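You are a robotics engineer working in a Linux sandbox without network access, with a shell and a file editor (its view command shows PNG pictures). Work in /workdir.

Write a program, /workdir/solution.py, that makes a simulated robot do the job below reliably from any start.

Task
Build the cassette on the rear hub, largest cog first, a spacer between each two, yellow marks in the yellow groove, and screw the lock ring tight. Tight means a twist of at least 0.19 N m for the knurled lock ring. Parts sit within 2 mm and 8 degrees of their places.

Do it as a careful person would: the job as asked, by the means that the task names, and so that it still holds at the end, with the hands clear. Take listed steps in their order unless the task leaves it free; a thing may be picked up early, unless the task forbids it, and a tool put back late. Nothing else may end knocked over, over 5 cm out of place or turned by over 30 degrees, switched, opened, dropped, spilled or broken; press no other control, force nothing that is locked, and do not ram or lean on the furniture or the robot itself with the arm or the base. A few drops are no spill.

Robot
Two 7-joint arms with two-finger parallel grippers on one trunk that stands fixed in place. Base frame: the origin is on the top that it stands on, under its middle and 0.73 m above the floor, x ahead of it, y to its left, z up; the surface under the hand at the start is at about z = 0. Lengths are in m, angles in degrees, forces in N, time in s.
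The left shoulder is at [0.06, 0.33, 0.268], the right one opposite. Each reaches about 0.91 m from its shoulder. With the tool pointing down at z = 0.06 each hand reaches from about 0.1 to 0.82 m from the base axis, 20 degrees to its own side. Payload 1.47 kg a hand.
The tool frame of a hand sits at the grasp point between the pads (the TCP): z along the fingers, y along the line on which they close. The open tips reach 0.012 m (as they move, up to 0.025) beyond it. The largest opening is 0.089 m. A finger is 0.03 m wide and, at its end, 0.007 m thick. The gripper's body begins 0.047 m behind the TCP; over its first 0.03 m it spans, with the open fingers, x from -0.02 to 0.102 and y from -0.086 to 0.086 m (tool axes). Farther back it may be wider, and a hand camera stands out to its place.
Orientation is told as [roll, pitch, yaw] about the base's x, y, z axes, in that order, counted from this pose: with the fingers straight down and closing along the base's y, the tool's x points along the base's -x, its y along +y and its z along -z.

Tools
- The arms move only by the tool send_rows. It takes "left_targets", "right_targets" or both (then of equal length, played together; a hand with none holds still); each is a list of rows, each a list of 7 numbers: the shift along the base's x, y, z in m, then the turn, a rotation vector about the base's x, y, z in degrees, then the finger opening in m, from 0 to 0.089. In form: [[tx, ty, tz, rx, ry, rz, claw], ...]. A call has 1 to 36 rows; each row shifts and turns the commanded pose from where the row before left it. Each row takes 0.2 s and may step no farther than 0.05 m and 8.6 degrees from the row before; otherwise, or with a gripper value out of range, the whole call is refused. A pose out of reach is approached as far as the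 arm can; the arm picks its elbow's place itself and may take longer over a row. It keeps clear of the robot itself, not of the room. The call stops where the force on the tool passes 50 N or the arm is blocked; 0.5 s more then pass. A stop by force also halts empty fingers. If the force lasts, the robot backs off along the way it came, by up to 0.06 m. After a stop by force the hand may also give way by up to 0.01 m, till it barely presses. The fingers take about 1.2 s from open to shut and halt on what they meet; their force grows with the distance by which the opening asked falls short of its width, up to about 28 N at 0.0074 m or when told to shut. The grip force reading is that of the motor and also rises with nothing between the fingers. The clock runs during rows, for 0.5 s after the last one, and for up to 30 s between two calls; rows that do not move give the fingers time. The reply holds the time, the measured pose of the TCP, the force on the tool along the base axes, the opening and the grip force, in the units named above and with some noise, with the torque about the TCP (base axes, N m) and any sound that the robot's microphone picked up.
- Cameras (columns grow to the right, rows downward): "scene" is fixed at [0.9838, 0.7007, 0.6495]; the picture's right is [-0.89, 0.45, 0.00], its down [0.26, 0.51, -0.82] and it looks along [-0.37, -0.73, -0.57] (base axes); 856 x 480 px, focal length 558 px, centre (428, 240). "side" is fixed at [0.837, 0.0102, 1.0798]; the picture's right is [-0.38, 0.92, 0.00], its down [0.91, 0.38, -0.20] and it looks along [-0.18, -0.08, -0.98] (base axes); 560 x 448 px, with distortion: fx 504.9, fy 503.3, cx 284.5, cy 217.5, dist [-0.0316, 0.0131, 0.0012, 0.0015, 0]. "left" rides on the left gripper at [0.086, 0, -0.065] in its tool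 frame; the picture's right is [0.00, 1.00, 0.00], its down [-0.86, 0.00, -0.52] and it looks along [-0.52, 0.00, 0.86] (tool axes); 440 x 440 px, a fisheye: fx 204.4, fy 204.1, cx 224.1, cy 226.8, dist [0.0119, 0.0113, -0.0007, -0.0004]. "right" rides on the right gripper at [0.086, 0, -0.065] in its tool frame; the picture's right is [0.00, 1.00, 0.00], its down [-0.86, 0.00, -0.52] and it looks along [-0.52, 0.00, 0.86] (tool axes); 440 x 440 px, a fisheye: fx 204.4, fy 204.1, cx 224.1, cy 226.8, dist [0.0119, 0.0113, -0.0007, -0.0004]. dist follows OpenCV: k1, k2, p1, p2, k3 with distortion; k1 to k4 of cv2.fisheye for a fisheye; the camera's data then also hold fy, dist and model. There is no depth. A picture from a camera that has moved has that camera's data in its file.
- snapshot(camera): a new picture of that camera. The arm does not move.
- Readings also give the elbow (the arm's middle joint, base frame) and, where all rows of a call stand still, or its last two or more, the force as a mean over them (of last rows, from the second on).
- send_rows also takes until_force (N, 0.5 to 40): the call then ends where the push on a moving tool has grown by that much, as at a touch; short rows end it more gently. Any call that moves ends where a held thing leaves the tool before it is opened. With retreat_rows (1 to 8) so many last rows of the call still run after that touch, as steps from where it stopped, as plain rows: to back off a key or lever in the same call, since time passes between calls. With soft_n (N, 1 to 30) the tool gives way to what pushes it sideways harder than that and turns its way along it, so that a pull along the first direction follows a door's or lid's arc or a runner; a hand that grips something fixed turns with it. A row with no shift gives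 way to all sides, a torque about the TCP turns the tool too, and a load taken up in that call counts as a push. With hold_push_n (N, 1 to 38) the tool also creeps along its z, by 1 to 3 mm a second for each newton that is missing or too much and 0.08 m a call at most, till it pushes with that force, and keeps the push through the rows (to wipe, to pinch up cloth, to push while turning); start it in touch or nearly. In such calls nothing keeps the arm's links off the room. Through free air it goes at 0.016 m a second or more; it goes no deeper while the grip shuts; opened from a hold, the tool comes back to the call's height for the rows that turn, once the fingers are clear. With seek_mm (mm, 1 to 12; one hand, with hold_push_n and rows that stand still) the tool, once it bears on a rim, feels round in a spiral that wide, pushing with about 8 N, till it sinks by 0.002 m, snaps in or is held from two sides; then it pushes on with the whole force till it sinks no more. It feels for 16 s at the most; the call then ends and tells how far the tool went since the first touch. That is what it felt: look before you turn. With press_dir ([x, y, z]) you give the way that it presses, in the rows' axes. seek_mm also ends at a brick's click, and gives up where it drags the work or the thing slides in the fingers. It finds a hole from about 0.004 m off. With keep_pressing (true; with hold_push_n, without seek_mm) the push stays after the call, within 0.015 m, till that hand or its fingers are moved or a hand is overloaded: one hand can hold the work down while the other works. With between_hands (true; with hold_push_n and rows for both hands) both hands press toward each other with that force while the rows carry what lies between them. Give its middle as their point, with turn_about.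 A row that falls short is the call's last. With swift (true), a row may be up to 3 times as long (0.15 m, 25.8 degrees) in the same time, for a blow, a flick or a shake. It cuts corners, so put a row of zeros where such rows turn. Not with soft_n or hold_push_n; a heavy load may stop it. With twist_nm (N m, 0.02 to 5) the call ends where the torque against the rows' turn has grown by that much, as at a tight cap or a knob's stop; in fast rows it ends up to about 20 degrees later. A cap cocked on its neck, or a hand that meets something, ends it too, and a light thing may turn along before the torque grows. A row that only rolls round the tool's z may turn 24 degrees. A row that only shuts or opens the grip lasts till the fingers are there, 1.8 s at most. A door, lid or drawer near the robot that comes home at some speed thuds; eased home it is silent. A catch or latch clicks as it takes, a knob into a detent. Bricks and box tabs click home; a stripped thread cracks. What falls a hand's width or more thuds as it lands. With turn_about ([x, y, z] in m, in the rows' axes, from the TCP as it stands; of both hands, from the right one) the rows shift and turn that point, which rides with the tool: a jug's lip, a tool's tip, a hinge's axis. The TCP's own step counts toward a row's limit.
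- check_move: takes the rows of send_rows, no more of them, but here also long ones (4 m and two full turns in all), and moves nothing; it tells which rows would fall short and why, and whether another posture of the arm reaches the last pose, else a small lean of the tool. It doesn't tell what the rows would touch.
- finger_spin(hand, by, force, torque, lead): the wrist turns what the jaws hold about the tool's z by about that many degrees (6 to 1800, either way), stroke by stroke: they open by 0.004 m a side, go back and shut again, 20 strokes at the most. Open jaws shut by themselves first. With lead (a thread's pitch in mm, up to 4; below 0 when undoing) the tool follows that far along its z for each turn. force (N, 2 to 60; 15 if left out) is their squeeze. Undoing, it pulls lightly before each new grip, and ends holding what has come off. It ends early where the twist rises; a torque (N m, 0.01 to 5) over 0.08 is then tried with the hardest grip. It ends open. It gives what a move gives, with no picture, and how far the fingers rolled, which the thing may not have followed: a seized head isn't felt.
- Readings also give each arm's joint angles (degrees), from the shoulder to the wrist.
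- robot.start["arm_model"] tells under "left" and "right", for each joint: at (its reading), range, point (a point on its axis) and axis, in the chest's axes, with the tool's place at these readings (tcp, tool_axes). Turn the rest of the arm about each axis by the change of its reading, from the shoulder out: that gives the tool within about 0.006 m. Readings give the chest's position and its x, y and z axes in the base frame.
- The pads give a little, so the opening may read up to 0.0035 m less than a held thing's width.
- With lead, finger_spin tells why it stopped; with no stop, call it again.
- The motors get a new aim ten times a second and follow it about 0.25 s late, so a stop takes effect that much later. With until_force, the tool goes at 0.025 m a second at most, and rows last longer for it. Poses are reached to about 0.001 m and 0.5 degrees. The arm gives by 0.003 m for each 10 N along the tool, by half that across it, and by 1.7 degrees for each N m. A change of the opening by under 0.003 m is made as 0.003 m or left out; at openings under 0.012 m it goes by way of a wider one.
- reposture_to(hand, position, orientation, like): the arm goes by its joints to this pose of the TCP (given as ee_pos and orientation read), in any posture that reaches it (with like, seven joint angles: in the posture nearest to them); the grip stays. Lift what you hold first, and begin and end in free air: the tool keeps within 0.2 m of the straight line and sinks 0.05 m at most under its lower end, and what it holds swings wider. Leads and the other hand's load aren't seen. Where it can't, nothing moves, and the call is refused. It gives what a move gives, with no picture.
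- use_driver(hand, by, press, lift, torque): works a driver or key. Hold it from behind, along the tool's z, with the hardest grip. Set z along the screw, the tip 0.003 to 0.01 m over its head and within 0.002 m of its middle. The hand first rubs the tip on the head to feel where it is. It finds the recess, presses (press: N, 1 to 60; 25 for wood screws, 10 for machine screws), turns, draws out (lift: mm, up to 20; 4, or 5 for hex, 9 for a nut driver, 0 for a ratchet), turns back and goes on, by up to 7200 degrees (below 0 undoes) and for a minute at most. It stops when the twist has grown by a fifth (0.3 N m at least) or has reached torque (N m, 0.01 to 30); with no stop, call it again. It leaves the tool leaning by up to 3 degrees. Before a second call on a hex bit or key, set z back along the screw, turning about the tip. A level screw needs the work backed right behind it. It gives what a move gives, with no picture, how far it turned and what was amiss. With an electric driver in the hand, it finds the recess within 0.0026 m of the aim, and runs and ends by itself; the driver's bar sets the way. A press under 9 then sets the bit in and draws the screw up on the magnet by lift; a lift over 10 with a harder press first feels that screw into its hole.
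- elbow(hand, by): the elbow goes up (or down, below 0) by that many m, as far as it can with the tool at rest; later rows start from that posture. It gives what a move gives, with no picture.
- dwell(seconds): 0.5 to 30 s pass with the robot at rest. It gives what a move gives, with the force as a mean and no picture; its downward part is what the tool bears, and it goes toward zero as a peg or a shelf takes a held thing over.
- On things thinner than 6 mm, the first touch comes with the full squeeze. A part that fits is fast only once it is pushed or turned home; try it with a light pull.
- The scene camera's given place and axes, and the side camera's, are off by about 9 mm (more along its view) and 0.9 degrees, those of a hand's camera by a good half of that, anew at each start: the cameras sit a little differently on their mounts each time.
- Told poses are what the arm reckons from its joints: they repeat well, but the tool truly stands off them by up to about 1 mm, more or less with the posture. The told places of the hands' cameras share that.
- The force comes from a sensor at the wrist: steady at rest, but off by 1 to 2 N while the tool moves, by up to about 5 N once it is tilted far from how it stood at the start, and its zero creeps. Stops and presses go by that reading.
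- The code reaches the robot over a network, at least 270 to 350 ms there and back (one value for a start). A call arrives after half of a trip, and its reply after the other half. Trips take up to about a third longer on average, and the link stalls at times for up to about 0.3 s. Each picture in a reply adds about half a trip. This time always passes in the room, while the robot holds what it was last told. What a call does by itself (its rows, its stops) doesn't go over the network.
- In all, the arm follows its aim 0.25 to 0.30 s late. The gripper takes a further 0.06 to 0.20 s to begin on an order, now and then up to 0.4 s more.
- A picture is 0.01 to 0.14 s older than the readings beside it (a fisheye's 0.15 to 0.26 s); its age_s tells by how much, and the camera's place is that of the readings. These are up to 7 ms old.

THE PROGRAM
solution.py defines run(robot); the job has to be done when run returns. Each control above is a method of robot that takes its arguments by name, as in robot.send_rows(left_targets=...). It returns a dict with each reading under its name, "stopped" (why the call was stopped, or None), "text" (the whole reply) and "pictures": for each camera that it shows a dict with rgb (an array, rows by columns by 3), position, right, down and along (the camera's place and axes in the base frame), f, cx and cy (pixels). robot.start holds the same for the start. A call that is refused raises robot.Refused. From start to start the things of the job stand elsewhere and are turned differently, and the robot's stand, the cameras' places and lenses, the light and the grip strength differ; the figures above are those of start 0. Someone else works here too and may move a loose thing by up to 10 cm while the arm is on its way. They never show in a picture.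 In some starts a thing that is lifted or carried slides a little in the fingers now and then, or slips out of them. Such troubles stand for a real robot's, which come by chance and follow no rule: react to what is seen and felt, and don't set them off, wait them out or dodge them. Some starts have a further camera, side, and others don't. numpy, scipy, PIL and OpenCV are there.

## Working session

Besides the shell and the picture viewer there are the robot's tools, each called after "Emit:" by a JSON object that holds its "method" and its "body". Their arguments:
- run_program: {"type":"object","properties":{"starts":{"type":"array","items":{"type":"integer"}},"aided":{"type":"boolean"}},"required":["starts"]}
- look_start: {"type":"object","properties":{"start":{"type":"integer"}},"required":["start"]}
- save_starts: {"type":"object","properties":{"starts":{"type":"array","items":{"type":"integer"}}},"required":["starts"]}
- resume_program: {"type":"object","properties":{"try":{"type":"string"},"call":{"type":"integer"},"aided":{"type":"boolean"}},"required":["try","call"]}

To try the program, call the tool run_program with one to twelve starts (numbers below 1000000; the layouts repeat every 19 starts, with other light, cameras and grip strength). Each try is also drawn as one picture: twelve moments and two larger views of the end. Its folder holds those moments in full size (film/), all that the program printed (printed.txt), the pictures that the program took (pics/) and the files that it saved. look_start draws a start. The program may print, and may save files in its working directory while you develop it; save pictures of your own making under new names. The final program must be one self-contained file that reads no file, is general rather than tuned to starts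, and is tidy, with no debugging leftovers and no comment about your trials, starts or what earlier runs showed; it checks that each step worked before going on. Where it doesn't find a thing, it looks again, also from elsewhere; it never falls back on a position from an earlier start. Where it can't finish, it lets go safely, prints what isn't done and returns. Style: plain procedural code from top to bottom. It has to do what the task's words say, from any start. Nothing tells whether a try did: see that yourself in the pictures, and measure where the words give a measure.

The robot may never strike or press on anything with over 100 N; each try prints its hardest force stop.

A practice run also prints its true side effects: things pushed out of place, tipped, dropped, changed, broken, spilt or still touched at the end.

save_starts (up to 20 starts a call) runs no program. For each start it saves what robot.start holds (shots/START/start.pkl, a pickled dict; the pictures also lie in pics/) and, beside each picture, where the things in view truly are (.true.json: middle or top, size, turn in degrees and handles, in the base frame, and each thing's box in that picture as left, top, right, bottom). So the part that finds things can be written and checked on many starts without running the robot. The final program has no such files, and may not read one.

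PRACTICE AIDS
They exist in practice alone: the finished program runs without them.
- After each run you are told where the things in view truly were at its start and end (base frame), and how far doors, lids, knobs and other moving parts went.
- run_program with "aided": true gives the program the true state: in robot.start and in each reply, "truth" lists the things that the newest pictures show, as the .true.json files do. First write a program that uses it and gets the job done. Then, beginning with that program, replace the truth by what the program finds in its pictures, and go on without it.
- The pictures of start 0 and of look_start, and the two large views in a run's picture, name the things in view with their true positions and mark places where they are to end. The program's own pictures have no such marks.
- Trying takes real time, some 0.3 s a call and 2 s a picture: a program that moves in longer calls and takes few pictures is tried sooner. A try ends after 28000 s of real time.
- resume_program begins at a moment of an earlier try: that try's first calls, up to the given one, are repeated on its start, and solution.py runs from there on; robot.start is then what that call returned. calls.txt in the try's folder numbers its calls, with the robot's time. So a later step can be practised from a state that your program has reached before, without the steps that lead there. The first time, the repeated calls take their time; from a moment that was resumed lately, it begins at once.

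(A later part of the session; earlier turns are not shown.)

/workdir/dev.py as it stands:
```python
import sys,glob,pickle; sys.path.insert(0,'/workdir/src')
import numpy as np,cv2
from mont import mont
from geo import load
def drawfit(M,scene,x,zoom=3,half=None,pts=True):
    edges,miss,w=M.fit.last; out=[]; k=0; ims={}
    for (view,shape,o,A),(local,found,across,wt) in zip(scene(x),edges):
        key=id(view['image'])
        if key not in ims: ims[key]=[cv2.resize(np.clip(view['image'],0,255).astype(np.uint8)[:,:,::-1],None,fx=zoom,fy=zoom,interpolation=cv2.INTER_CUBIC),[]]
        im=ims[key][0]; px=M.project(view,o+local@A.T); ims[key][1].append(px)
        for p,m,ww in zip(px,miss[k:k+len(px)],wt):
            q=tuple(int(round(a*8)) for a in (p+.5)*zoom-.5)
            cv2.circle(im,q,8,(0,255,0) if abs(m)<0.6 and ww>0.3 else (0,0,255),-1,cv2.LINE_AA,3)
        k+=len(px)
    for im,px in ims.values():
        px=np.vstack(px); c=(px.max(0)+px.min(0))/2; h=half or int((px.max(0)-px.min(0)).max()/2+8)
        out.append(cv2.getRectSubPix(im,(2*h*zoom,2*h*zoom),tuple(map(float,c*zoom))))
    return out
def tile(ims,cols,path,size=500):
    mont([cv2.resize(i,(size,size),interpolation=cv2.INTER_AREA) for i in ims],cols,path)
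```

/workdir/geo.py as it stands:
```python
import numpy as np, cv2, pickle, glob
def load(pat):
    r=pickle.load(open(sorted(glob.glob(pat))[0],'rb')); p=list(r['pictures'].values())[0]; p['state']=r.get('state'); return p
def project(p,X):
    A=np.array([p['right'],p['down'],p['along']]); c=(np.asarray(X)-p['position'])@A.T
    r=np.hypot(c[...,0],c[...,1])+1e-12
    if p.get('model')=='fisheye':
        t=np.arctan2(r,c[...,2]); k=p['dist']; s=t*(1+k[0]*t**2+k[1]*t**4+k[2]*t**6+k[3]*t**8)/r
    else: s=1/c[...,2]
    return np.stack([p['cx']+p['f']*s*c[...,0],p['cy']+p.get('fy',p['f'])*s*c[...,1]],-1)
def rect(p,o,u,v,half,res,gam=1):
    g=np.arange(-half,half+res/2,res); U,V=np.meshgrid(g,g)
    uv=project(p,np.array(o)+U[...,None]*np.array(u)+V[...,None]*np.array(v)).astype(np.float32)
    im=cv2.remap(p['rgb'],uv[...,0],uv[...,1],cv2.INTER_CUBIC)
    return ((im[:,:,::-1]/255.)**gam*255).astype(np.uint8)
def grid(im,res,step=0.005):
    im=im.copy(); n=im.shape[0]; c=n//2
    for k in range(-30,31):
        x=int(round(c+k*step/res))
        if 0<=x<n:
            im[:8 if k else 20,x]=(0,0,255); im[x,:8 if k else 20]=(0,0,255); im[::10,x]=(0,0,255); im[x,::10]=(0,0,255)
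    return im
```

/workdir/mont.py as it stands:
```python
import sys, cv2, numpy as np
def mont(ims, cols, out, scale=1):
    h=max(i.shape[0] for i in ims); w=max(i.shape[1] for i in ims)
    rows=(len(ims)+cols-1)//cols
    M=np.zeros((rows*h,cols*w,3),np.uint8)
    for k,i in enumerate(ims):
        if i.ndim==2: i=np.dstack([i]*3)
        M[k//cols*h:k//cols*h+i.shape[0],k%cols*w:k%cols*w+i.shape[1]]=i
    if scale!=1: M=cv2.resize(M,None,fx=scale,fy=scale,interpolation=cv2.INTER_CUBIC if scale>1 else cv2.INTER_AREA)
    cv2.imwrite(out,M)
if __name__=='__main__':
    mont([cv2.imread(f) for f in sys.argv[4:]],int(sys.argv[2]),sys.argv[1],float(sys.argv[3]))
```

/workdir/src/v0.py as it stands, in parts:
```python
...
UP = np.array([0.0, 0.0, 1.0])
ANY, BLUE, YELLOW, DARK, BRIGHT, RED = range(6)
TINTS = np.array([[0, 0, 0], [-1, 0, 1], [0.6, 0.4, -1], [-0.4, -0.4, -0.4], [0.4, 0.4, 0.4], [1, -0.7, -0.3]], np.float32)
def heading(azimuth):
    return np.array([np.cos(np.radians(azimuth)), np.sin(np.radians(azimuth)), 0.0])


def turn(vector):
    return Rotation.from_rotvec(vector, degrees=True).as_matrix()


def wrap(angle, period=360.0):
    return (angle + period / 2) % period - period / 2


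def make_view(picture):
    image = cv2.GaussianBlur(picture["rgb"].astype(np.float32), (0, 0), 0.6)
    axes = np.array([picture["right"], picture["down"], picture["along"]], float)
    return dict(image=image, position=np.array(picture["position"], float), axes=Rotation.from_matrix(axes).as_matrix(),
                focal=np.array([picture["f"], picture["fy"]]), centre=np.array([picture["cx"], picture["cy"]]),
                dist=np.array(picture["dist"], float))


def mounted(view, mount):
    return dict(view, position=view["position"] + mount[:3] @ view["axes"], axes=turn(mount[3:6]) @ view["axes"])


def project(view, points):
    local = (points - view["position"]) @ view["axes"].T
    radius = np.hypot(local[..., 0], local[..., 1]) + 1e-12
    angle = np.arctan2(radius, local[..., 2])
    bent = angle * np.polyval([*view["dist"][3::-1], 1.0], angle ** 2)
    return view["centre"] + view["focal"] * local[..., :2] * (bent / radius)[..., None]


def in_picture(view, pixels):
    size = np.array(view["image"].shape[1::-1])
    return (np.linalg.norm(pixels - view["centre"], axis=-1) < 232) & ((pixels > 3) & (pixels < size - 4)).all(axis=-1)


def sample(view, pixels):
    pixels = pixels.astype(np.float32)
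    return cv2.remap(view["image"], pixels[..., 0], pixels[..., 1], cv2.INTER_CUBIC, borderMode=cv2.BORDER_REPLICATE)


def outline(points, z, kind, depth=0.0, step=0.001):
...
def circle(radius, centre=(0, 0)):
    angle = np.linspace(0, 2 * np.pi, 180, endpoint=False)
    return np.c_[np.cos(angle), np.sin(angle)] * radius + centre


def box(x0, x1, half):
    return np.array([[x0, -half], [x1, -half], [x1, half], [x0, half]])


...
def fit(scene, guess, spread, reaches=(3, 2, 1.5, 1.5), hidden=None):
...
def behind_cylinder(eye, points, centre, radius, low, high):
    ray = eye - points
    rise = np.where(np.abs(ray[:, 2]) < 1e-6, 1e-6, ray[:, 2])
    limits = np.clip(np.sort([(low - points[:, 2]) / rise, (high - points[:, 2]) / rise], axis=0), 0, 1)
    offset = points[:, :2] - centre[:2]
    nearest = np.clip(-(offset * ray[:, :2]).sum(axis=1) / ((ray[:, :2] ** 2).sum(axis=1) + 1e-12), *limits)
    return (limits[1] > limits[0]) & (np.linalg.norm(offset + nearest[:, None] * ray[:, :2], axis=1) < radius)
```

View /workdir/v/a.png

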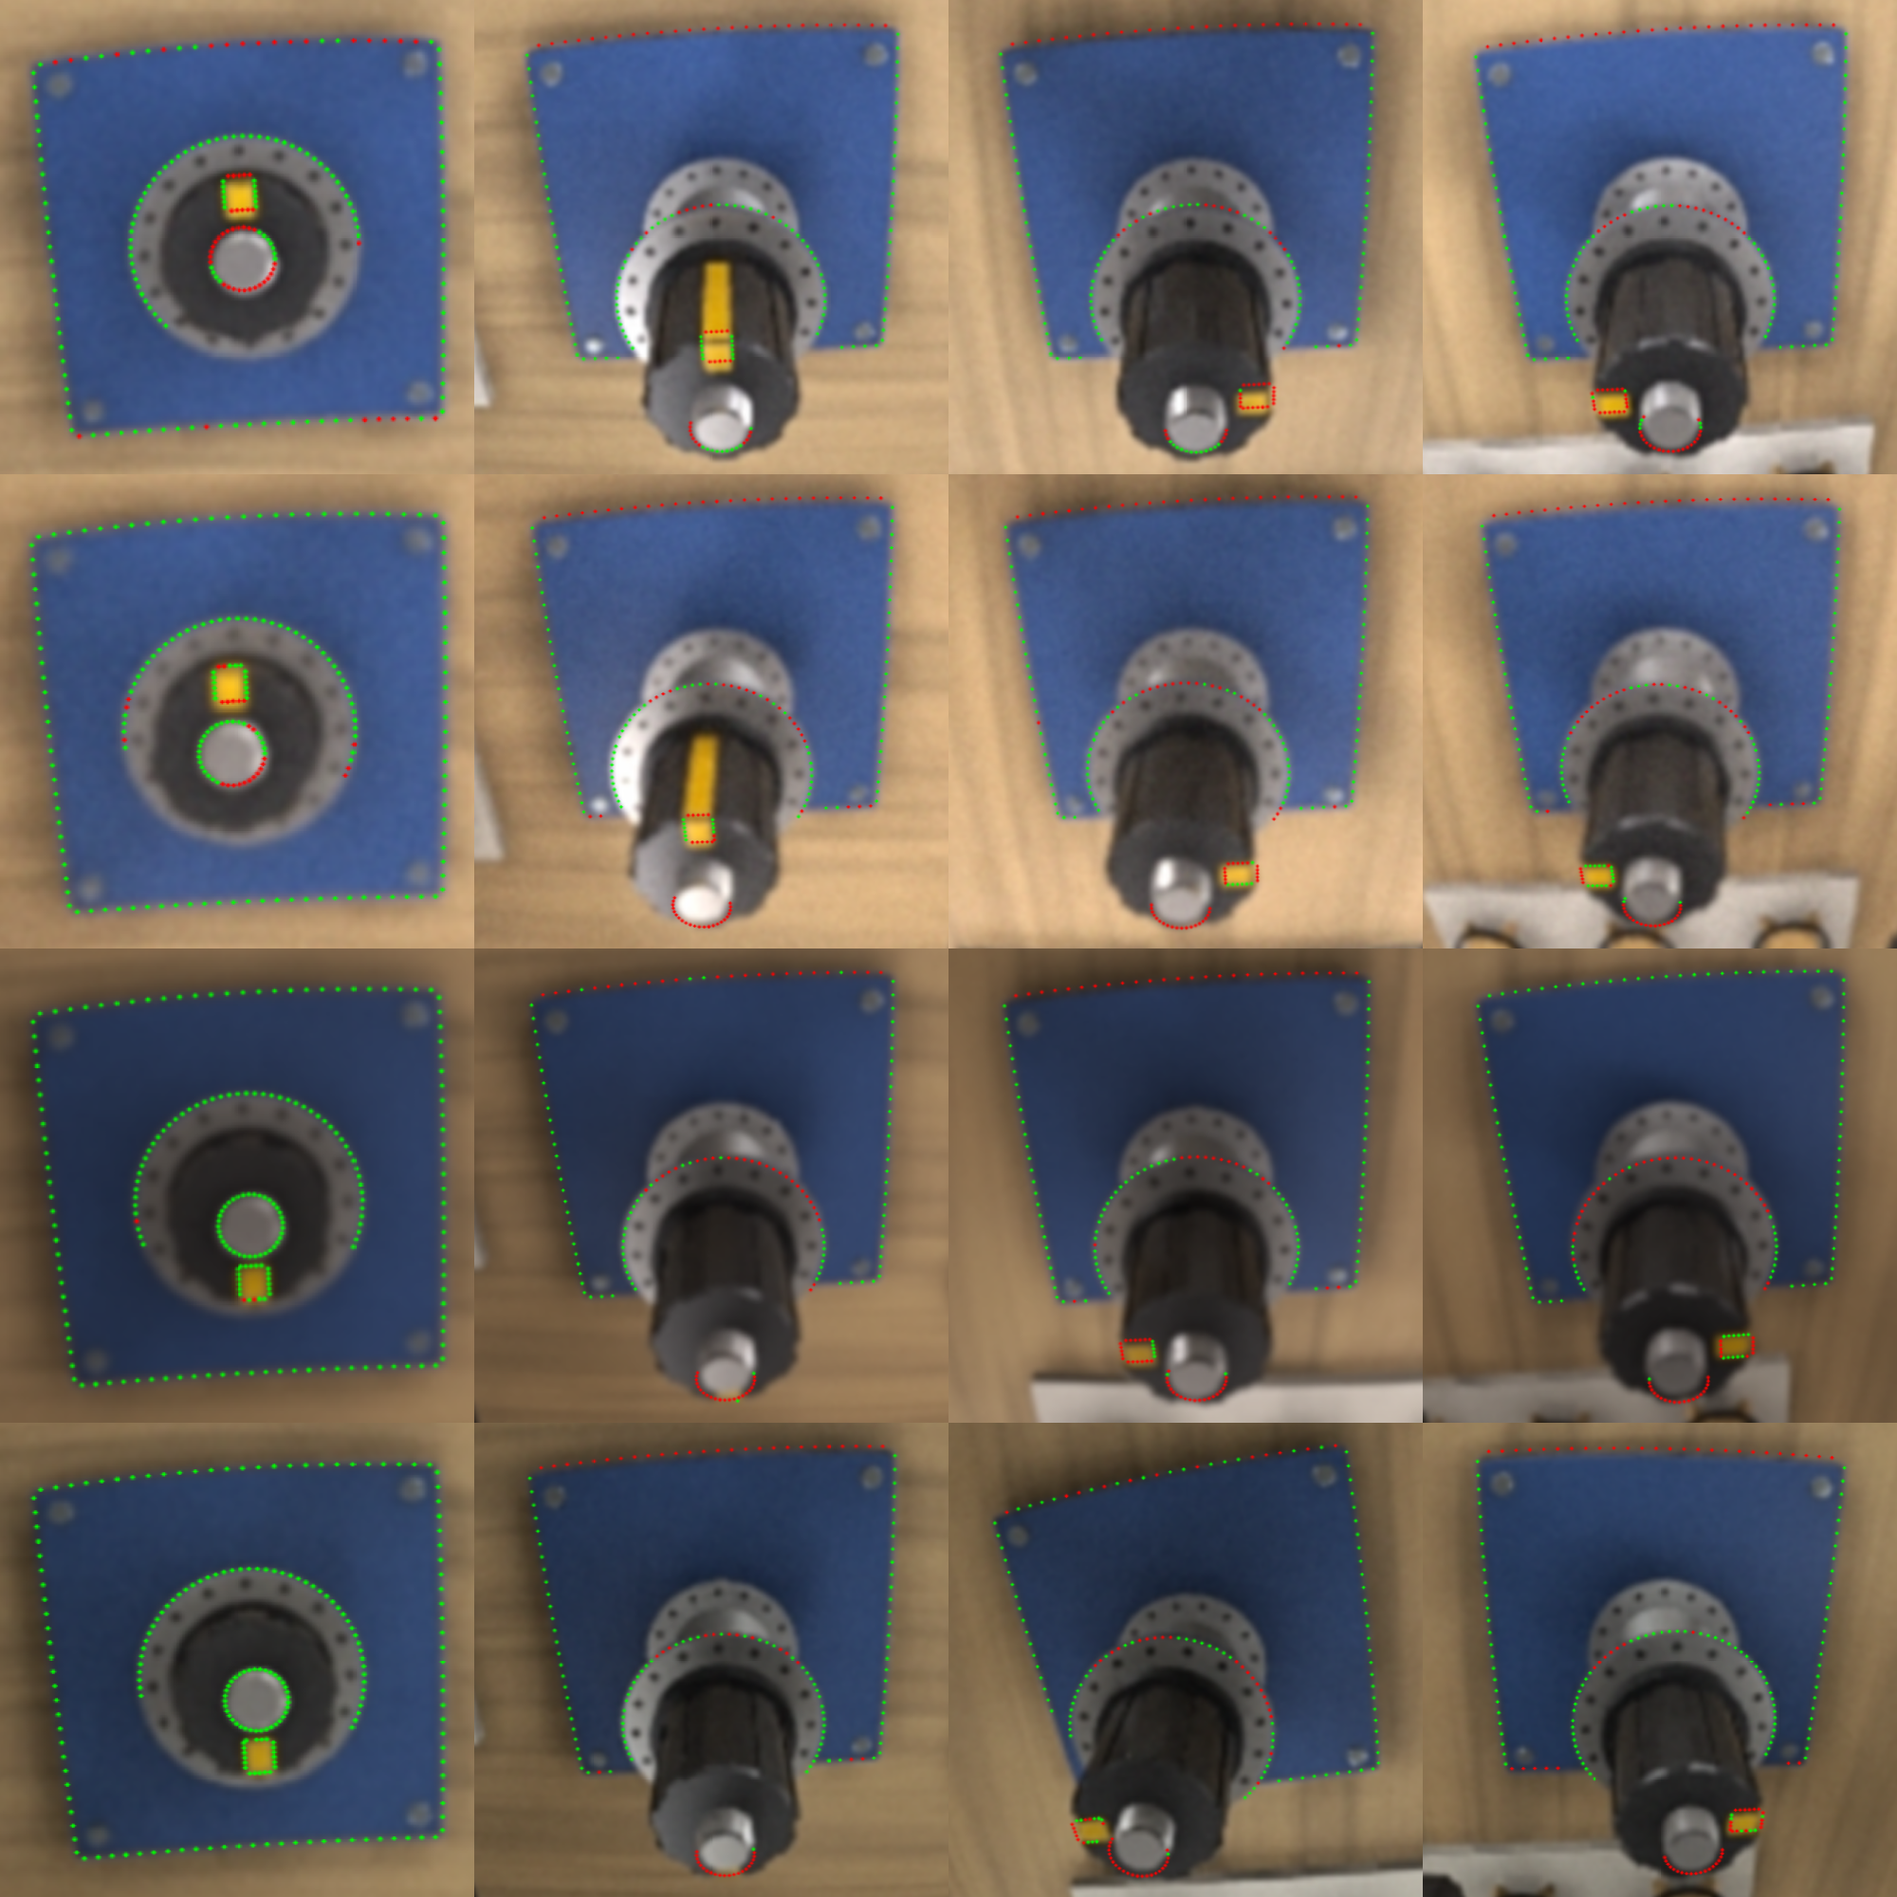

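```bash
cd /workdir && cat > cal1.py <<'E'
from dev import *
import v0 as M
from v0 import *
import time
np.set_printoptions(precision=2,suppress=True,linewidth=200)
G=np.array([0.065,0.006,0.0275,0.086,0.006,0.135,0.0125,0.0035,0.003,0.126,0,0,0])
A_=outline(box(-G[0],G[0],G[0]),0,BLUE,0,0.005);B_=outline(circle(G[2]),0,ANY,0.002,0.002);C_=outline(circle(G[4]),0,BRIGHT,0,0.001);D_=outline(box(-G[7],G[7],G[8]),0,YELLOW,0,0.001)
ims=[];X=[]
for s in (0,4,5,7,9,10,13,18):
    d=f'runs/009_start{s}/'
    st=pickle.load(open(d+'start.pkl','rb'))
    hub=[t for t in st['truth'] if t['name']=='rear hub'][0]
    c=np.array(hub['centre'])
    for h in ('left','right'):
        t0=time.time()
        views=[make_view(load(f)) for f in sorted(glob.glob(d+f'*{h}_cal*'))]
        def scene(x):
            g=x[9:]; A=turn([0,0,x[8]]); o=np.r_[x[6:8],0]; out=[]
            for v in views:
                v=mounted(v,x[:6]); v['focal']=v['focal']*(1+g[10]); v['centre']=v['centre']+g[11:13]*1000
                out+=[(v,A_,o+g[1]*UP,A*[g[0]/G[0],g[0]/G[0],1]),(v,B_,o+g[3]*UP,A*[g[2]/G[2],g[2]/G[2],1]),(v,C_,o+g[5]*UP,A*[g[4]/G[4],g[4]/G[4],1]),(v,D_,o+g[9]*UP+A[:,0]*g[6],A*[g[7]/G[7],g[8]/G[8],1])]
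            return out
        def hidden(eye,P):
            r=np.linalg.norm(P[:,:2]-c[:2],axis=1); near=((eye-P)[:,:2]*(P[:,:2]-c[:2])).sum(1)>0.02*r
            return (P[:,2]<0.1)&behind_cylinder(eye,P,c,0.021,0.07,0.13)|(P[:,2]<0.05)&behind_cylinder(eye,P,c,0.031,0.01,0.09)|(P[:,2]<0.130)&behind_cylinder(eye,P,c,0.0075,0.12,0.136)|(P[:,2]>0.130)&near
        x=np.r_[np.zeros(6),c[:2],hub['yaw']-90,G]
        sp=np.r_[0.005,0.005,0.01,[0.6]*3,0.005,0.005,2,[1e-6]*13]
        x,q=fit(scene,x,sp,(14,8,4,2),hidden)
        sp[9:19]=0.002
        if len(sys.argv)>1: sp[19:]=[0.01,0.001,0.001]
        x,q=fit(scene,x,sp,(2,2,1.5,1.5),hidden); X.append(x)
        print(s,h[0],x[:3]*1000,x[3:6],(x[6:8]-c[:2])*1000,round(x[8]-hub['yaw']+90,2),x[9:]*1000,round(q,2),np.median(abs(fit.last[1])).round(3))
        if s in (0,10): ims+=drawfit(M,scene,x)
print(np.median(X,0)[9:]*1000,np.std(X,0)[9:]*1000)
tile(ims,4,'v/a.png',450)
E
python3 cal1.py; python3 cal1.py 1
```

```text
0 l [1.24 1.19 3.58] [ 0.    0.5  -0.84] [0.67 1.27] -0.68 [ 64.63   9.11  27.85  84.29   5.92 133.66  11.73   3.02   2.74 126.05   0.     0.     0.  ] 0.92 0.152
0 r [ 6.4  -5.92  3.98] [ 0.16 -0.09  0.36] [-0.24  0.64] 0.09 [ 64.7    9.13  28.02  84.59   6.11 133.44  11.88   3.33   2.88 125.95   0.    -0.     0.  ] 0.9 0.168
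4 l [-4.38  5.83 -5.22] [-0.26  0.21  0.35] [ 0.46 -0.97] -0.4 [ 64.85   8.84  28.06  84.6    6.23 133.53  11.76   3.24   2.82 126.12   0.     0.     0.  ] 0.92 0.136
4 r [-0.78 -0.37 10.36] [0.1  0.2  0.23] [ 1.68 -0.3 ] 0.25 [ 64.66   9.68  27.96  84.06   6.07 133.51  11.96   3.21   2.75 125.89   0.     0.     0.  ] 0.86 0.164
5 l [-0.76  1.44  1.49] [-0.34  0.07 -0.21] [ 0.83 -0.6 ] 0.33 [ 65.23   8.37  28.01  84.07   6.07 134.06  11.88   3.08   2.74 126.49   0.    -0.     0.  ] 0.92 0.117
5 r [ -4.04  -0.49 -16.39] [-0.36 -0.39 -0.15] [ 0.35 -0.67] 0.3 [ 64.43   9.45  27.68  84.42   5.98 133.26  11.79   3.01   2.66 125.91   0.    -0.     0.  ] 0.89 0.157
7 l [-2.31  4.6  -2.46] [-0.24 -0.01 -1.12] [-0.69 -0.45] -0.46 [ 64.62   8.98  27.88  84.71   6.12 133.33  11.91   3.39   2.84 126.07   0.    -0.     0.  ] 0.9 0.158
7 r [  2.51   0.51 -11.14] [-0.5   0.26  0.57] [-0.23 -1.39] 0.36 [ 64.96   8.52  27.94  84.26   6.07 133.83  11.94   3.11   2.7  126.4    0.     0.     0.  ] 0.92 0.147
9 l [ 0.53 -3.03 -4.36] [-0.1   0.07 -0.58] [ 0.48 -0.53] -0.23 [ 64.88   8.79  27.94  84.15   6.06 133.78  11.8    3.1    2.74 126.41   0.    -0.     0.  ] 0.92 0.167
9 r [1.73 0.6  6.49] [-0.46 -0.41  0.35] [0.38 0.67] 0.38 [ 65.02   8.71  28.    84.07   6.02 133.75  11.88   3.07   2.75 126.42   0.    -0.     0.  ] 0.92 0.156
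10 l [-0.78 -1.05  0.95] [-0.56 -0.41  0.  ] [-0.55 -0.94] -0.13 [ 65.24   8.04  28.13  84.56   6.17 133.73  12.15   3.36   2.88 126.63   0.    -0.     0.  ] 0.91 0.182
10 r [-2.16 -3.3  -0.55] [ 0.11 -0.23  0.05] [ 0.42 -1.05] -0.08 [ 64.53   9.44  27.75  84.23   6.02 133.56  11.99   3.35   2.77 125.94   0.    -0.     0.  ] 0.91 0.123
13 l [2.59 5.26 2.03] [-0.14  0.32  0.2 ] [-0.24  0.62] -0.26 [ 64.77   8.96  27.99  84.48   6.14 133.37  11.93   3.17   2.8  126.17   0.     0.     0.  ] 0.9 0.193
13 r [-0.51 -1.03 14.32] [-0.43 -0.64  0.02] [-0.05  0.64] 0.13 [ 64.83   8.82  27.97  84.39   6.07 133.67  11.99   3.09   2.87 126.23   0.    -0.     0.  ] 0.84 0.185
18 l [ 4.11  2.3  10.06] [-0.22 -0.29 -0.11] [-0.24  0.55] -0.66 [ 65.05   8.78  28.07  83.85   6.04 134.01  11.88   3.15   2.75 126.36   0.    -0.     0.  ] 0.92 0.142
18 r [6.14 3.31 5.01] [-0.2  -0.51 -0.45] [-0.09 -0.62] -0.23 [ 65.05   8.94  28.02  83.84   6.06 133.92  11.79   3.08   2.71 126.37   0.    -0.     0.  ] 0.93 0.127
[ 64.84   8.89  27.98  84.28   6.07 133.66  11.88   3.13   2.75 126.2    0.    -0.     0.  ] [0.23 0.4  0.11 0.26 0.07 0.23 0.1  0.12 0.06 0.23 0.   0.   0.  ]
0 l [1.24 1.59 2.17] [-0.2   0.5  -0.83] [0.65 1.26] -0.67 [ 64.6    8.75  27.86  84.23   5.97 133.82  11.75   3.02   2.75 126.24   7.66  -0.02  -0.25] 0.93 0.149
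0 r [ 6.38 -5.5   2.79] [-0.03 -0.11  0.36] [-0.25  0.64] 0.1 [ 64.66   8.78  28.03  84.53   6.11 133.59  11.87   3.3    2.88 126.14   7.     0.05  -0.14] 0.91 0.167
4 l [-4.4   6.31 -6.38] [-0.49  0.2   0.35] [ 0.46 -0.98] -0.4 [ 64.8    8.49  28.04  84.57   6.25 133.7   11.8    3.25   2.81 126.26   7.04  -0.    -0.24] 0.92 0.143
4 r [-0.74  0.32  9.04] [-0.14  0.2   0.21] [ 1.65 -0.29] 0.21 [ 64.61   9.01  27.93  84.12   6.08 133.72  11.97   3.18   2.75 126.18   9.     0.04   0.01] 0.86 0.147
5 l [-0.72  1.78  0.8 ] [-0.5   0.08 -0.22] [ 0.82 -0.61] 0.32 [ 65.19   8.11  27.99  84.05   6.06 134.18  11.88   3.08   2.74 126.61   4.53   0.01  -0.16] 0.92 0.117
5 r [ -4.09   0.05 -17.82] [-0.52 -0.39 -0.13] [ 0.33 -0.64] 0.33 [ 64.35   9.07  27.69  84.3    5.93 133.46  11.83   3.07   2.66 126.03   8.11  -0.02   0.06] 0.9 0.163
7 l [-2.3   4.95 -4.09] [-0.42  0.   -1.13] [-0.69 -0.46] -0.46 [ 64.61   8.63  27.92  84.67   6.19 133.44  11.98   3.37   2.84 126.27   7.93  -0.04  -0.23] 0.91 0.159
7 r [  2.48   0.92 -12.22] [-0.67  0.25  0.58] [-0.24 -1.37] 0.37 [ 64.91   8.21  27.94  84.22   6.05 133.99  11.98   3.18   2.67 126.52   6.09   0.    -0.16] 0.92 0.137
9 l [ 0.57 -2.45 -5.44] [-0.34  0.06 -0.59] [ 0.48 -0.52] -0.21 [ 64.83   8.37  27.91  84.12   6.07 133.97  11.85   3.17   2.75 126.59   6.91   0.08  -0.17] 0.92 0.157
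9 r [1.71 1.05 5.59] [-0.64 -0.42  0.35] [0.39 0.68] 0.38 [ 64.96   8.37  27.98  84.04   6.   133.98  11.86   3.08   2.74 126.59   5.87   0.    -0.09] 0.93 0.151
10 l [-0.86 -0.69  0.22] [-0.74 -0.43  0.01] [-0.55 -0.94] -0.11 [ 65.19   7.78  28.11  84.54   6.18 133.83  12.12   3.37   2.88 126.76   4.87  -0.01  -0.21] 0.9 0.172
10 r [-2.19 -2.8  -1.82] [-0.09 -0.21  0.04] [ 0.4  -1.05] -0.08 [ 64.48   9.07  27.75  84.18   6.03 133.72  12.03   3.42   2.74 126.06   7.59  -0.08  -0.13] 0.9 0.12
13 l [2.58 5.91 0.81] [-0.37  0.32  0.19] [-0.24  0.6 ] -0.23 [ 64.74   8.43  27.99  84.41   6.16 133.61  11.88   3.17   2.81 126.43   7.32  -0.03  -0.08] 0.9 0.196
13 r [-0.51 -0.74 13.67] [-0.56 -0.63  0.03] [-0.05  0.65] 0.12 [ 64.8    8.6   27.98  84.34   6.06 133.79  11.96   3.04   2.82 126.33   4.15  -0.06  -0.11] 0.84 0.189
18 l [4.13 2.64 9.23] [-0.43 -0.29 -0.11] [-0.24  0.55] -0.65 [ 65.01   8.49  28.06  83.85   6.05 134.12  11.89   3.15   2.72 126.51   5.46   0.    -0.27] 0.92 0.135
18 r [6.13 3.78 3.95] [-0.44 -0.51 -0.45] [-0.1  -0.61] -0.22 [ 65.01   8.56  28.02  83.81   6.08 134.09  11.8    3.09   2.73 126.53   6.54   0.02  -0.29] 0.92 0.133
[ 64.8    8.53  27.98  84.23   6.06 133.8   11.88   3.17   2.75 126.38   6.95  -0.    -0.16] [0.23 0.34 0.11 0.24 0.08 0.22 0.09 0.12 0.06 0.21 1.33 0.04 0.09]
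```

```bash
cd /workdir && cat > shp.py <<'E'
from dev import *
import v0 as M
from v0 import *
np.set_printoptions(precision=2,suppress=True,linewidth=200)
mR=np.r_[np.array([6.4,-5.92,3.98])/1000,0.16,-0.09,0.36]
def rect(v,o,A,half,res):
    g=np.arange(-half,half+res/2,res); U,V=np.meshgrid(g,-g)
    return sample(v,project(v,o+U[...,None]*A[:,0]+V[...,None]*A[:,1]))
ims=[]
for N,R,f in ((28,58.5,'s006'),(24,50.5,'s015'),(21,44.5,'s022'),(18,38.5,'s029'),(16,34.5,'s037')):
    p=load(f'runs/008_start0/{f}*'); v=mounted(make_view(p),mR); v['image']=p['rgb'].astype(np.float32)
    st=p['state']; z=st['left_ee_pos'][2]+0.001
    print(N,v['position'],st['left_ee_pos'],st['left_orientation'])
    c=np.r_[v['position'][:2],z]
    im=rect(v,c,np.eye(3),R/1000+0.008,(R/1000+0.008)/400)
    ims.append(np.clip(im,0,255).astype(np.uint8)[:,:,::-1])
for f in ('s009','s010','s011'):
    p=load(f'runs/005_start0/{f}*'); v=mounted(make_view(p),mR); v['image']=p['rgb'].astype(np.float32)
    c=np.r_[v['position'][:2],0.023]; print(v['position'])
    im=rect(v,c,np.eye(3),0.04,0.0001)
    ims.append(np.clip(im,0,255).astype(np.uint8)[:,:,::-1])
tile(ims,3,'v/a.png',660)
E
python3 shp.py
```

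```text
28 [0.55 0.05 0.23] [0.5377, 0.1098, 0.142] [-90.1, -0.1, 5.4]
24 [0.55 0.05 0.2 ] [0.5377, 0.1012, 0.1416] [-89.8, 0.1, 5.2]
21 [0.55 0.05 0.2 ] [0.5386, 0.0957, 0.1419] [-90.0, 0.0, 5.1]
18 [0.55 0.05 0.2 ] [0.5392, 0.0944, 0.1422] [-89.7, -0.1, 5.0]
16 [0.55 0.05 0.2 ] [0.539, 0.0947, 0.1419] [-90.1, -0.2, 5.0]
[ 0.44 -0.16  0.1 ]
[ 0.53 -0.16  0.1 ]
[ 0.63 -0.15  0.1 ]
```

View /workdir/v/a.png

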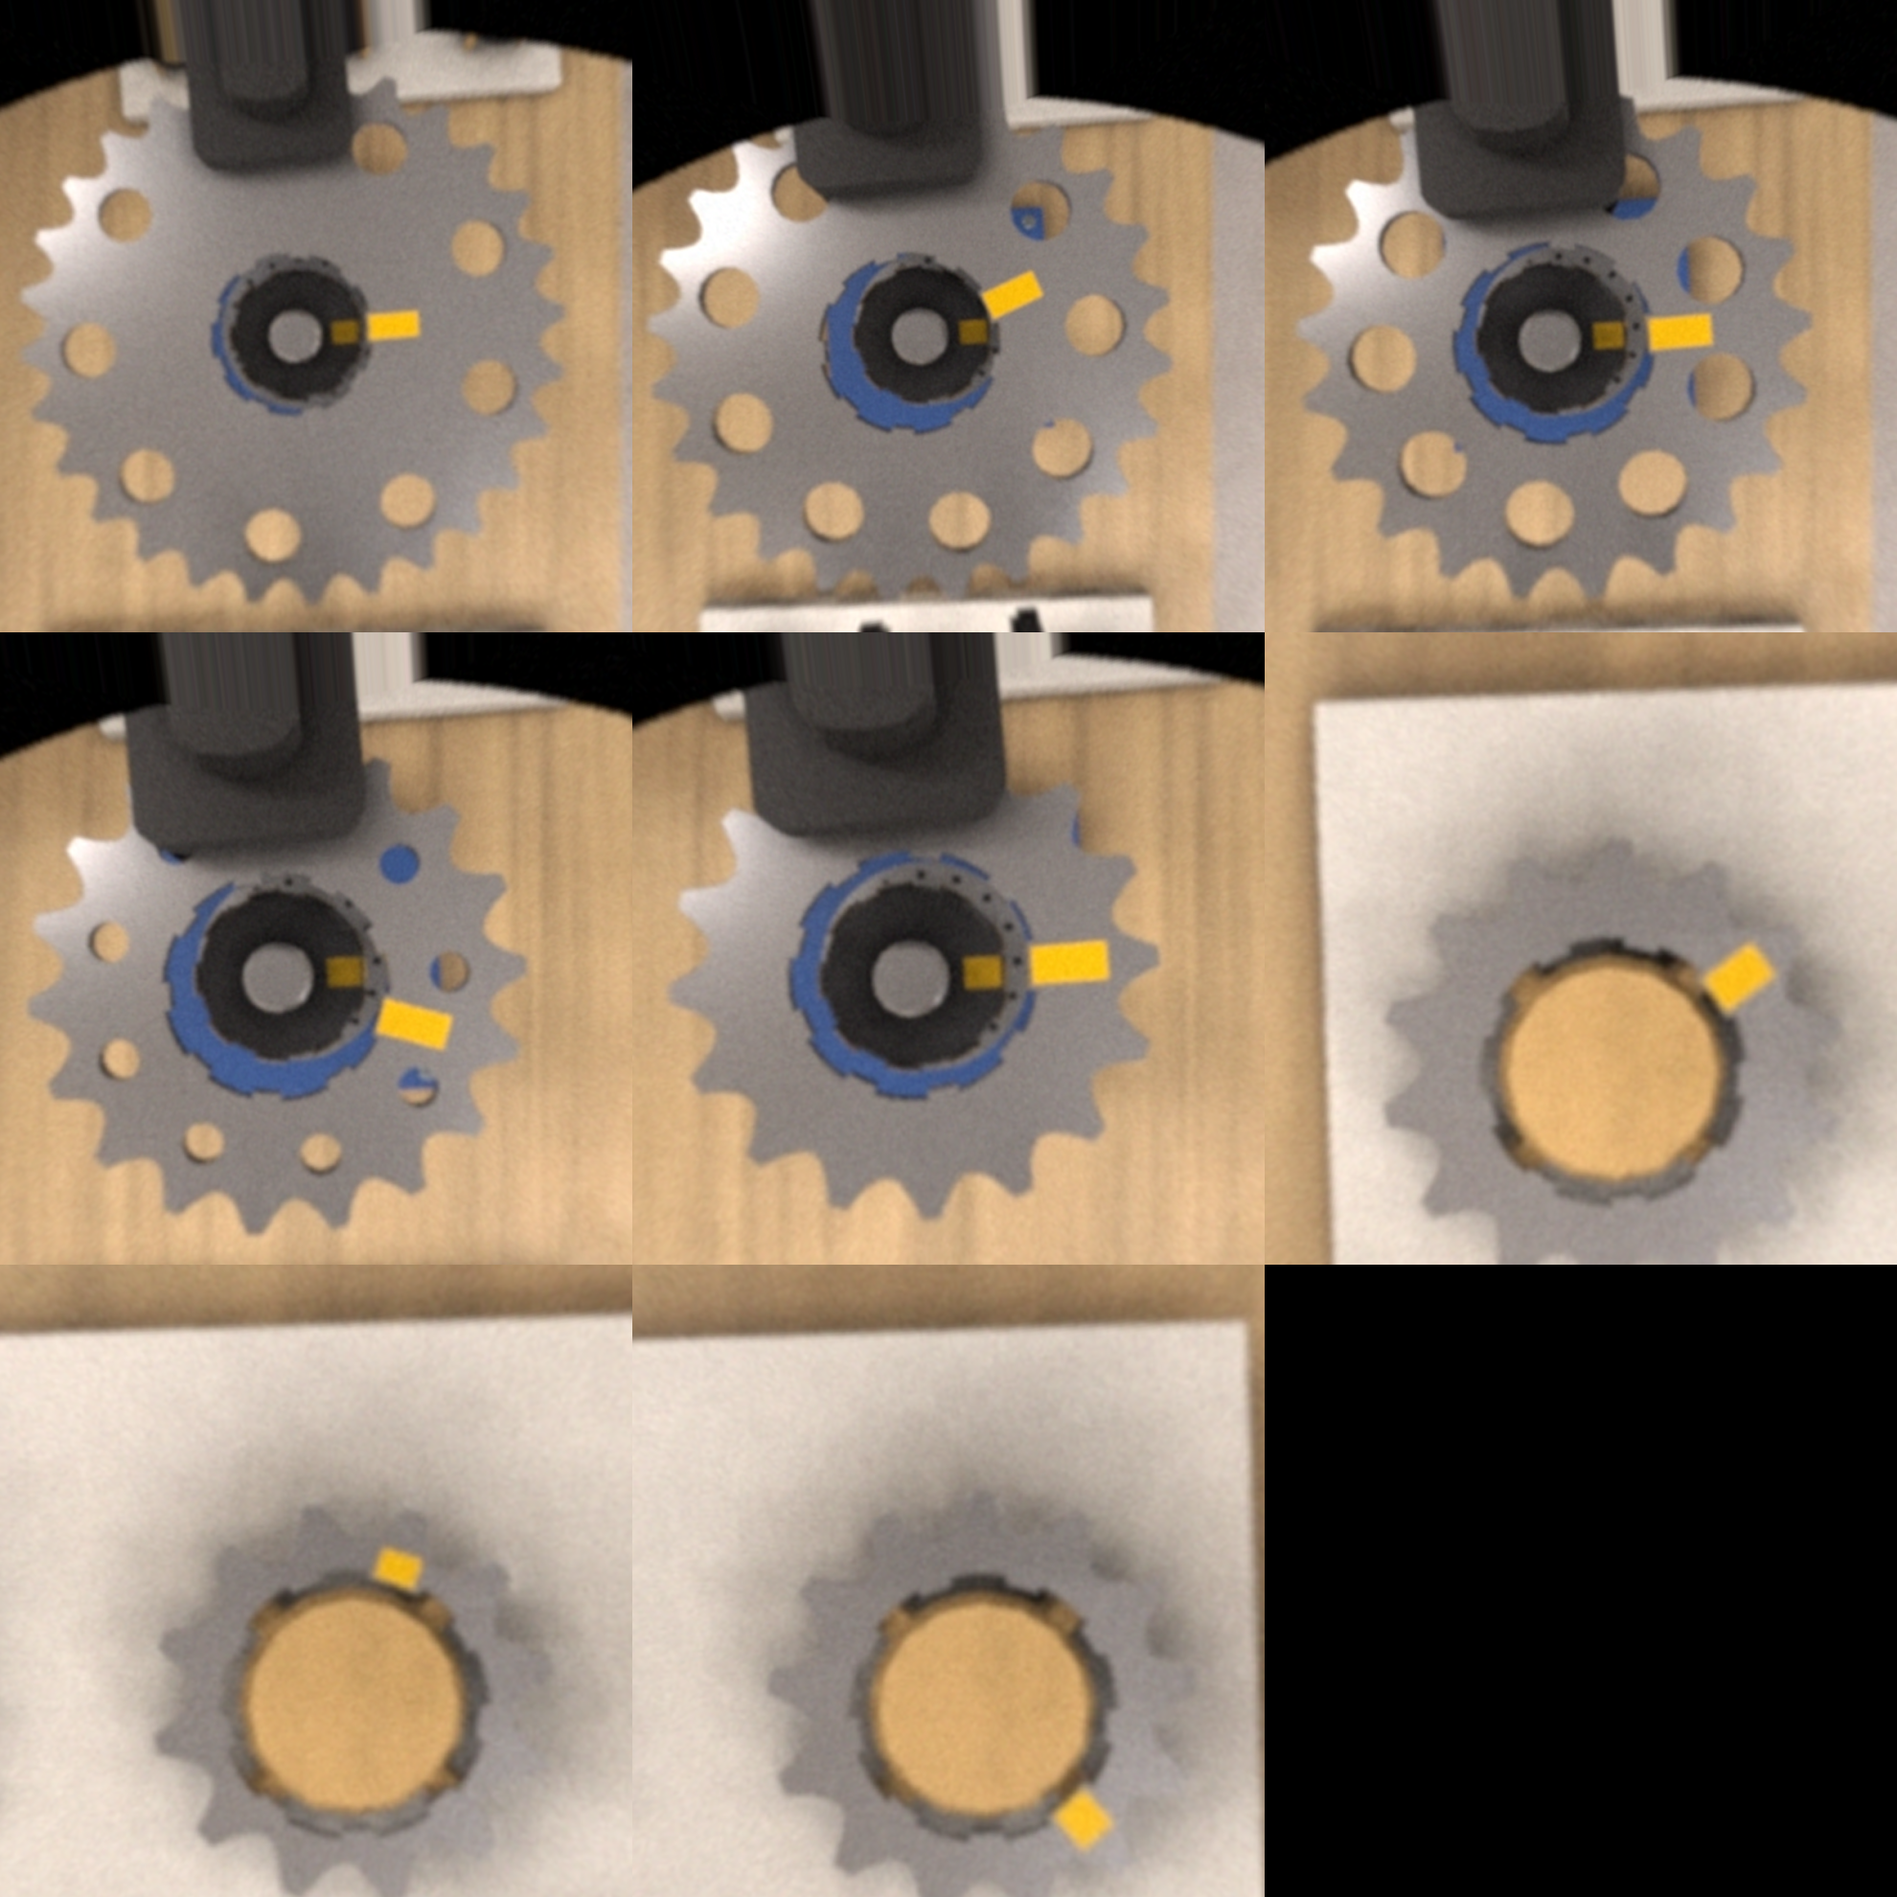

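```bash
cd /workdir && cat > src/v1.py <<'E'
from v0 import *
TOOTH = np.array([[0, 2.0], [0.07, 2.0], [0.2, -1.3], [0.33, -3.2], [0.5, -4.0]])


def tip_radius(teeth):
    return 0.00635 / np.sin(np.pi / teeth) + 0.002


def cog_shape(teeth):
    tip = tip_radius(teeth)
    angle = np.arange(0, 360, 0.25)
    rays = np.c_[np.cos(np.radians(angle)), np.sin(np.radians(angle))]
    rim = tip - 0.002 + 0.001 * np.interp(np.abs(wrap(angle * teeth / 360, 1)), *TOOTH.T)
    bore = np.where((np.abs(wrap(angle, 40)) < 8) | (np.abs(wrap(angle)) < 11), 0.017, 0.0183)
    parts = [outline(rays * rim[:, None], 0.001, ANY, 0.002, 0.0012), outline((rays * bore[:, None])[::-1], 0.001, ANY, 0.002, 0.0008),
             outline(box(0.017, min(0.0285, tip - 0.0045), 0.003), 0.001, YELLOW, 0, 0.0008)]
    hole = min(0.00575, (tip - 0.0325) / 2)
    if hole > 0.002:
        parts += [outline(circle(hole, heading(20 + 40 * k)[:2] * (tip - 0.0085 - hole))[::-1], 0.001, ANY, 0.002, 0.0015) for k in range(9)]
    return np.vstack(parts)


def rectify(view, origin, axes, half, grain):
    ticks = np.arange(-round(half / grain), round(half / grain) + 1) * grain
    pixels = project(view, origin + ticks[None, :, None] * axes[:, 0] + ticks[:, None, None] * axes[:, 1])
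    return sample(view, pixels), in_picture(view, pixels)


def edge_fields(image, seen):
    dx, dy = (cv2.Sobel(image, cv2.CV_32F, *order, scale=1 / 8) * seen[..., None] for order in ((1, 0), (0, 1)))
    energy = (dx * dx + dy * dy).sum(axis=2) + 12
    fields = {ANY: np.dstack([(dx * dx - dy * dy).sum(axis=2), 2 * (dx * dy).sum(axis=2)]) / energy[..., None]}
    for kind in range(1, len(TINTS)):
        slope = -np.dstack([dx @ TINTS[kind], dy @ TINTS[kind]])
        fields[kind] = slope / np.sqrt((slope ** 2).sum(axis=2, keepdims=True) + 60)
    return fields


def search(view, shape, origin, axes, reach, angles, grain=0.0007):
    size = int(np.linalg.norm(shape[:, :2], axis=1).max() / grain) + 2
    image, seen = rectify(view, origin + shape[:, 2].mean() * axes[:, 2], axes, reach + size * grain, grain)
    fields = edge_fields(image, seen)
    kinds = np.unique(shape[:, 7]).astype(int)
    field = cv2.GaussianBlur(np.dstack([fields[kind] for kind in kinds]), (0, 0), 0.7)
    best = (-np.inf, origin, axes)
    for angle in angles:
        spin = turn(angle * UP)
        column, row = np.round((shape[:, :3] @ spin.T)[:, :2] / grain).astype(int).T + size
        normal = (shape[:, 3:6] @ spin.T) @ [1, 1j, 0]
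        normal = np.where(shape[:, 7] == ANY, normal ** 2, normal * 2)
        layer = 2 * np.searchsorted(kinds, shape[:, 7])
        template = np.zeros((2 * size + 1, 2 * size + 1, field.shape[2]), np.float32)
        np.add.at(template, (row, column, layer), normal.real)
        np.add.at(template, (row, column, layer + 1), normal.imag)
        scores = cv2.matchTemplate(field, template, cv2.TM_CCORR) / np.abs(normal).sum()
        _, score, _, place = cv2.minMaxLoc(scores)
        if score > best[0]:
            best = (score, origin + axes[:, :2] @ (np.array(place) - len(scores) // 2) * grain, axes @ spin)
    return best


def refine(views, shape, origin, axes, spread, reaches=(2.5, 1.5, 1.5), hidden=None):
    def scene(x):
        return [(view, shape, origin + axes @ x[:3], axes @ turn(x[3:])) for view in views]
    x, quality = fit(scene, np.zeros(6), spread, reaches, hidden)
    refine.last = (scene, x)
    return (quality, *scene(x)[0][2:])
E
cat > shp2.py <<'E'
from dev import *
import v0 as M, time
from v1 import *
import matplotlib; matplotlib.use('Agg'); import matplotlib.pyplot as plt
E
python3 -c "import matplotlib" ; cat > shp2.py <<'E'
from dev import *
import v0 as M, time
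from v1 import *
np.set_printoptions(precision=2,suppress=True,linewidth=200)
mR=np.r_[np.array([6.4,-5.92,3.98])/1000,0.16,-0.09,0.36]
ims=[]; rim=[];bore=[]
for N,f in ((28,'008_start0/s006'),(28,'008_start0/s007'),(24,'008_start0/s015'),(21,'008_start0/s022'),(18,'008_start0/s029'),(16,'008_start0/s037'),(14,'005_start0/s009'),(12,'005_start0/s010'),(13,'005_start0/s011')):
    p=load(f'runs/{f}*'); v=mounted(make_view(p),mR)
    z=p['state']['left_ee_pos'][2] if N>15 else 0.022
    c=np.r_[v['position'][:2],z]; sh=cog_shape(N); t0=time.time()
    s,o,A=search(v,sh,c,np.eye(3),0.015,np.arange(0,360,3)); t1=time.time()
    q,o,A=refine([v],sh,o,A,[0.002,0.002,0.0001,0.5,0.5,3])
    print(N,round(s,2),round(q,2),o*1000,Rotation.from_matrix(A).as_rotvec(degrees=True),round(t1-t0,2),round(time.time()-t1,2))
    ims+=drawfit(M,*refine.last)
    local,found,across,w=fit.last[0][0]
    # back-project
    loc=local.copy()
    for i in range(3):
        p0=project(v,o+loc@A.T); J=np.stack([(project(v,o+(loc+e*1e-4)@A.T)-p0)/1e-4 for e in np.eye(3)[:2]],-1)
        loc[:,:2]+=np.linalg.solve(J,(found-p0)[...,None])[...,0]
    r=np.linalg.norm(loc[:,:2],axis=1)*1000; a=np.degrees(np.arctan2(loc[:,1],loc[:,0])); tip=tip_radius(N)*1000; r0=np.linalg.norm(local[:,:2],axis=1)*1000
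    ok=w>0.7
    mk=(abs(local[:,1])<0.0031)&(local[:,0]>0.0169)&(local[:,0]<min(0.0286,tip/1000-0.0044))
    if N>15:
        k=ok&(r0>tip-6.2); rim.append(np.c_[wrap(a[k]*N/360,1),r[k]-tip+2])
    k=ok&(r0<18.5); bore.append(np.c_[a[k],r[k]])
    e=mk&(local[:,0]>local[mk,0].max()-1e-5); b=mk&(local[:,0]<0.01701)&(local[:,0]>0.01699); sd=mk&(abs(local[:,1])>0.00299)
    print('  mark',np.median(loc[b,0])*1000,np.median(loc[e,0])*1000,np.median(abs(loc[sd,1]))*1000,tip)
    if N>17:
        hs=[]
        for kk in range(9):
            k=ok&(r0>19)&(r0<tip-7)&~mk&(abs(wrap(a-20-40*kk))<18)
            if k.sum()>8:
                P=loc[k,:2]*1000; sol=np.linalg.lstsq(np.c_[2*P,np.ones(len(P))],(P**2).sum(1),rcond=None)[0]
                hs.append([np.hypot(*sol[:2]),np.sqrt(sol[2]+sol[:2]@sol[:2]),wrap(np.degrees(np.arctan2(sol[1],sol[0])),40)%40])
        print('  holes',np.median(hs,0))
tile(ims,3,'v/a.png',600)
rim=np.vstack(rim);bore=np.vstack(bore)
im=np.full((900,1500,3),255,np.uint8)
for u,r in rim: cv2.circle(im,(int(750+u*1400),int(150-r*50)),2,(0,0,0),-1)
for a,r in bore: cv2.circle(im,(int(750+a*4),int(650-(r-17.5)*120)),2,(0,0,0),-1)
cv2.imwrite('v/b.png',im)
for u in np.arange(0,0.5,0.025): print(round(u+0.0125,3),np.median(rim[(abs(rim[:,0])>=u)&(abs(rim[:,0])<u+0.025),1]).round(2),end='; ')
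print()
for u in np.arange(0,20,1): print(u,np.median(bore[(abs(bore[:,0])>20)&(abs(wrap(bore[:,0],40))//1==u),1]).round(2),np.median(bore[(abs(bore[:,0])//1==u),1]).round(2),end='; ')
E
python3 shp2.py
```

```text
28 0.46 0.37 [542.66  49.84 141.94] [ 0.61 -0.71  4.87] 0.78 0.01
  mark 16.282561500976513 27.593664229005267 2.840927274184683 58.714417116916216
  holes [43.98  5.85 19.97]
28 0.33 0.29 [541.75  47.96 141.84] [0.98 0.35 5.57] 0.79 0.01
  mark 16.93423262599378 27.921055014718128 2.4475637775623436 58.714417116916216
  holes [44.19  5.79 20.12]
24 0.3 0.23 [540.29  48.63 141.59] [ 0.    0.29 24.48] 0.67 0.01
  mark 17.034221859944736 27.943681646063055 2.8446847984308814 50.649239604681476
  holes [36.34  5.72 20.24]
21 0.4 0.23 [544.03  49.59 141.86] [ 0.66 -0.17  5.42] 0.57 0.01
  mark 17.28732115385728 28.274910352518813 2.7393732051357373 44.60536398778333
  holes [29.96  5.74 20.11]
18 0.44 0.24 [542.95  48.82 142.19] [  0.14   0.12 -15.27] 0.49 0.01
  mark 16.50127980695458 28.176494789884135 2.918946168598252 38.56819256796207
  holes [26.76  3.14 19.91]
16 0.45 0.27 [543.86  50.89 141.89] [0.1  0.02 3.95] 0.45 0.01
  mark 17.29426466430317 28.173460024938578 2.5809163819779917 34.54902618631713
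14 0.36 0.34 [ 445.96 -174.18   21.99] [ 0.04 -0.06 37.1 ] 0.4 0.01
  mark 17.5035503727957 25.299632950701664 2.761490767847735 30.536640967211834
12 0.31 0.32 [ 537.9  -171.81   21.99] [ 0.05 -0.05 71.98] 0.37 0.0
  mark 17.491031697247422 21.360092767959028 2.582859369088141 26.534515987742335
13 0.34 0.28 [ 629.83 -168.49   22.  ] [  0.    -0.03 -47.56] 0.37 0.01
  mark 16.727288078922946 23.047767361437575 2.54164911565227 28.533992327263398
0.012 1.31; 0.038 0.89; 0.062 0.76; 0.088 0.77; 0.112 0.44; 0.138 -0.13; 0.163 -0.53; 0.188 -1.03; 0.213 -1.51; 0.238 -1.99; 0.262 -2.44; 0.288 -2.82; 0.313 -3.07; 0.338 -3.32; 0.363 -3.58; 0.388 -3.8; 0.413 -3.94; 0.438 -3.98; 0.462 -4.09; 0.488 -4.1; 
0 16.91 16.67; 1 17.12 16.94; 2 16.86 16.58; 3 17.02 16.84; 4 16.99 16.85; 5 17.02 16.98; 6 17.29 16.6; 7 17.59 17.05; 8 17.52 17.56; 9 18.06 17.61; 10 18.17 17.43; 11 18.07 nan; 12 18.1 17.88; 13 18.07 18.07; 14 18.13 nan; 15 18.14 18.19; 16 18.11 17.89; 17 18.15 17.8; 18 18.15 17.99; 19 18.13 nan; Traceback (most recent call last):
  File "<string>", line 1, in <module>
    import matplotlib
ModuleNotFoundError: No module named 'matplotlib'
numpy/_core/fromnumeric.py:3860: RuntimeWarning: Mean of empty slice.
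  return _methods._mean(a, axis=axis, dtype=dtype,
numpy/_core/_methods.py:144: RuntimeWarning: invalid value encountered in scalar divide
  ret = ret.dtype.type(ret / rcount)
```

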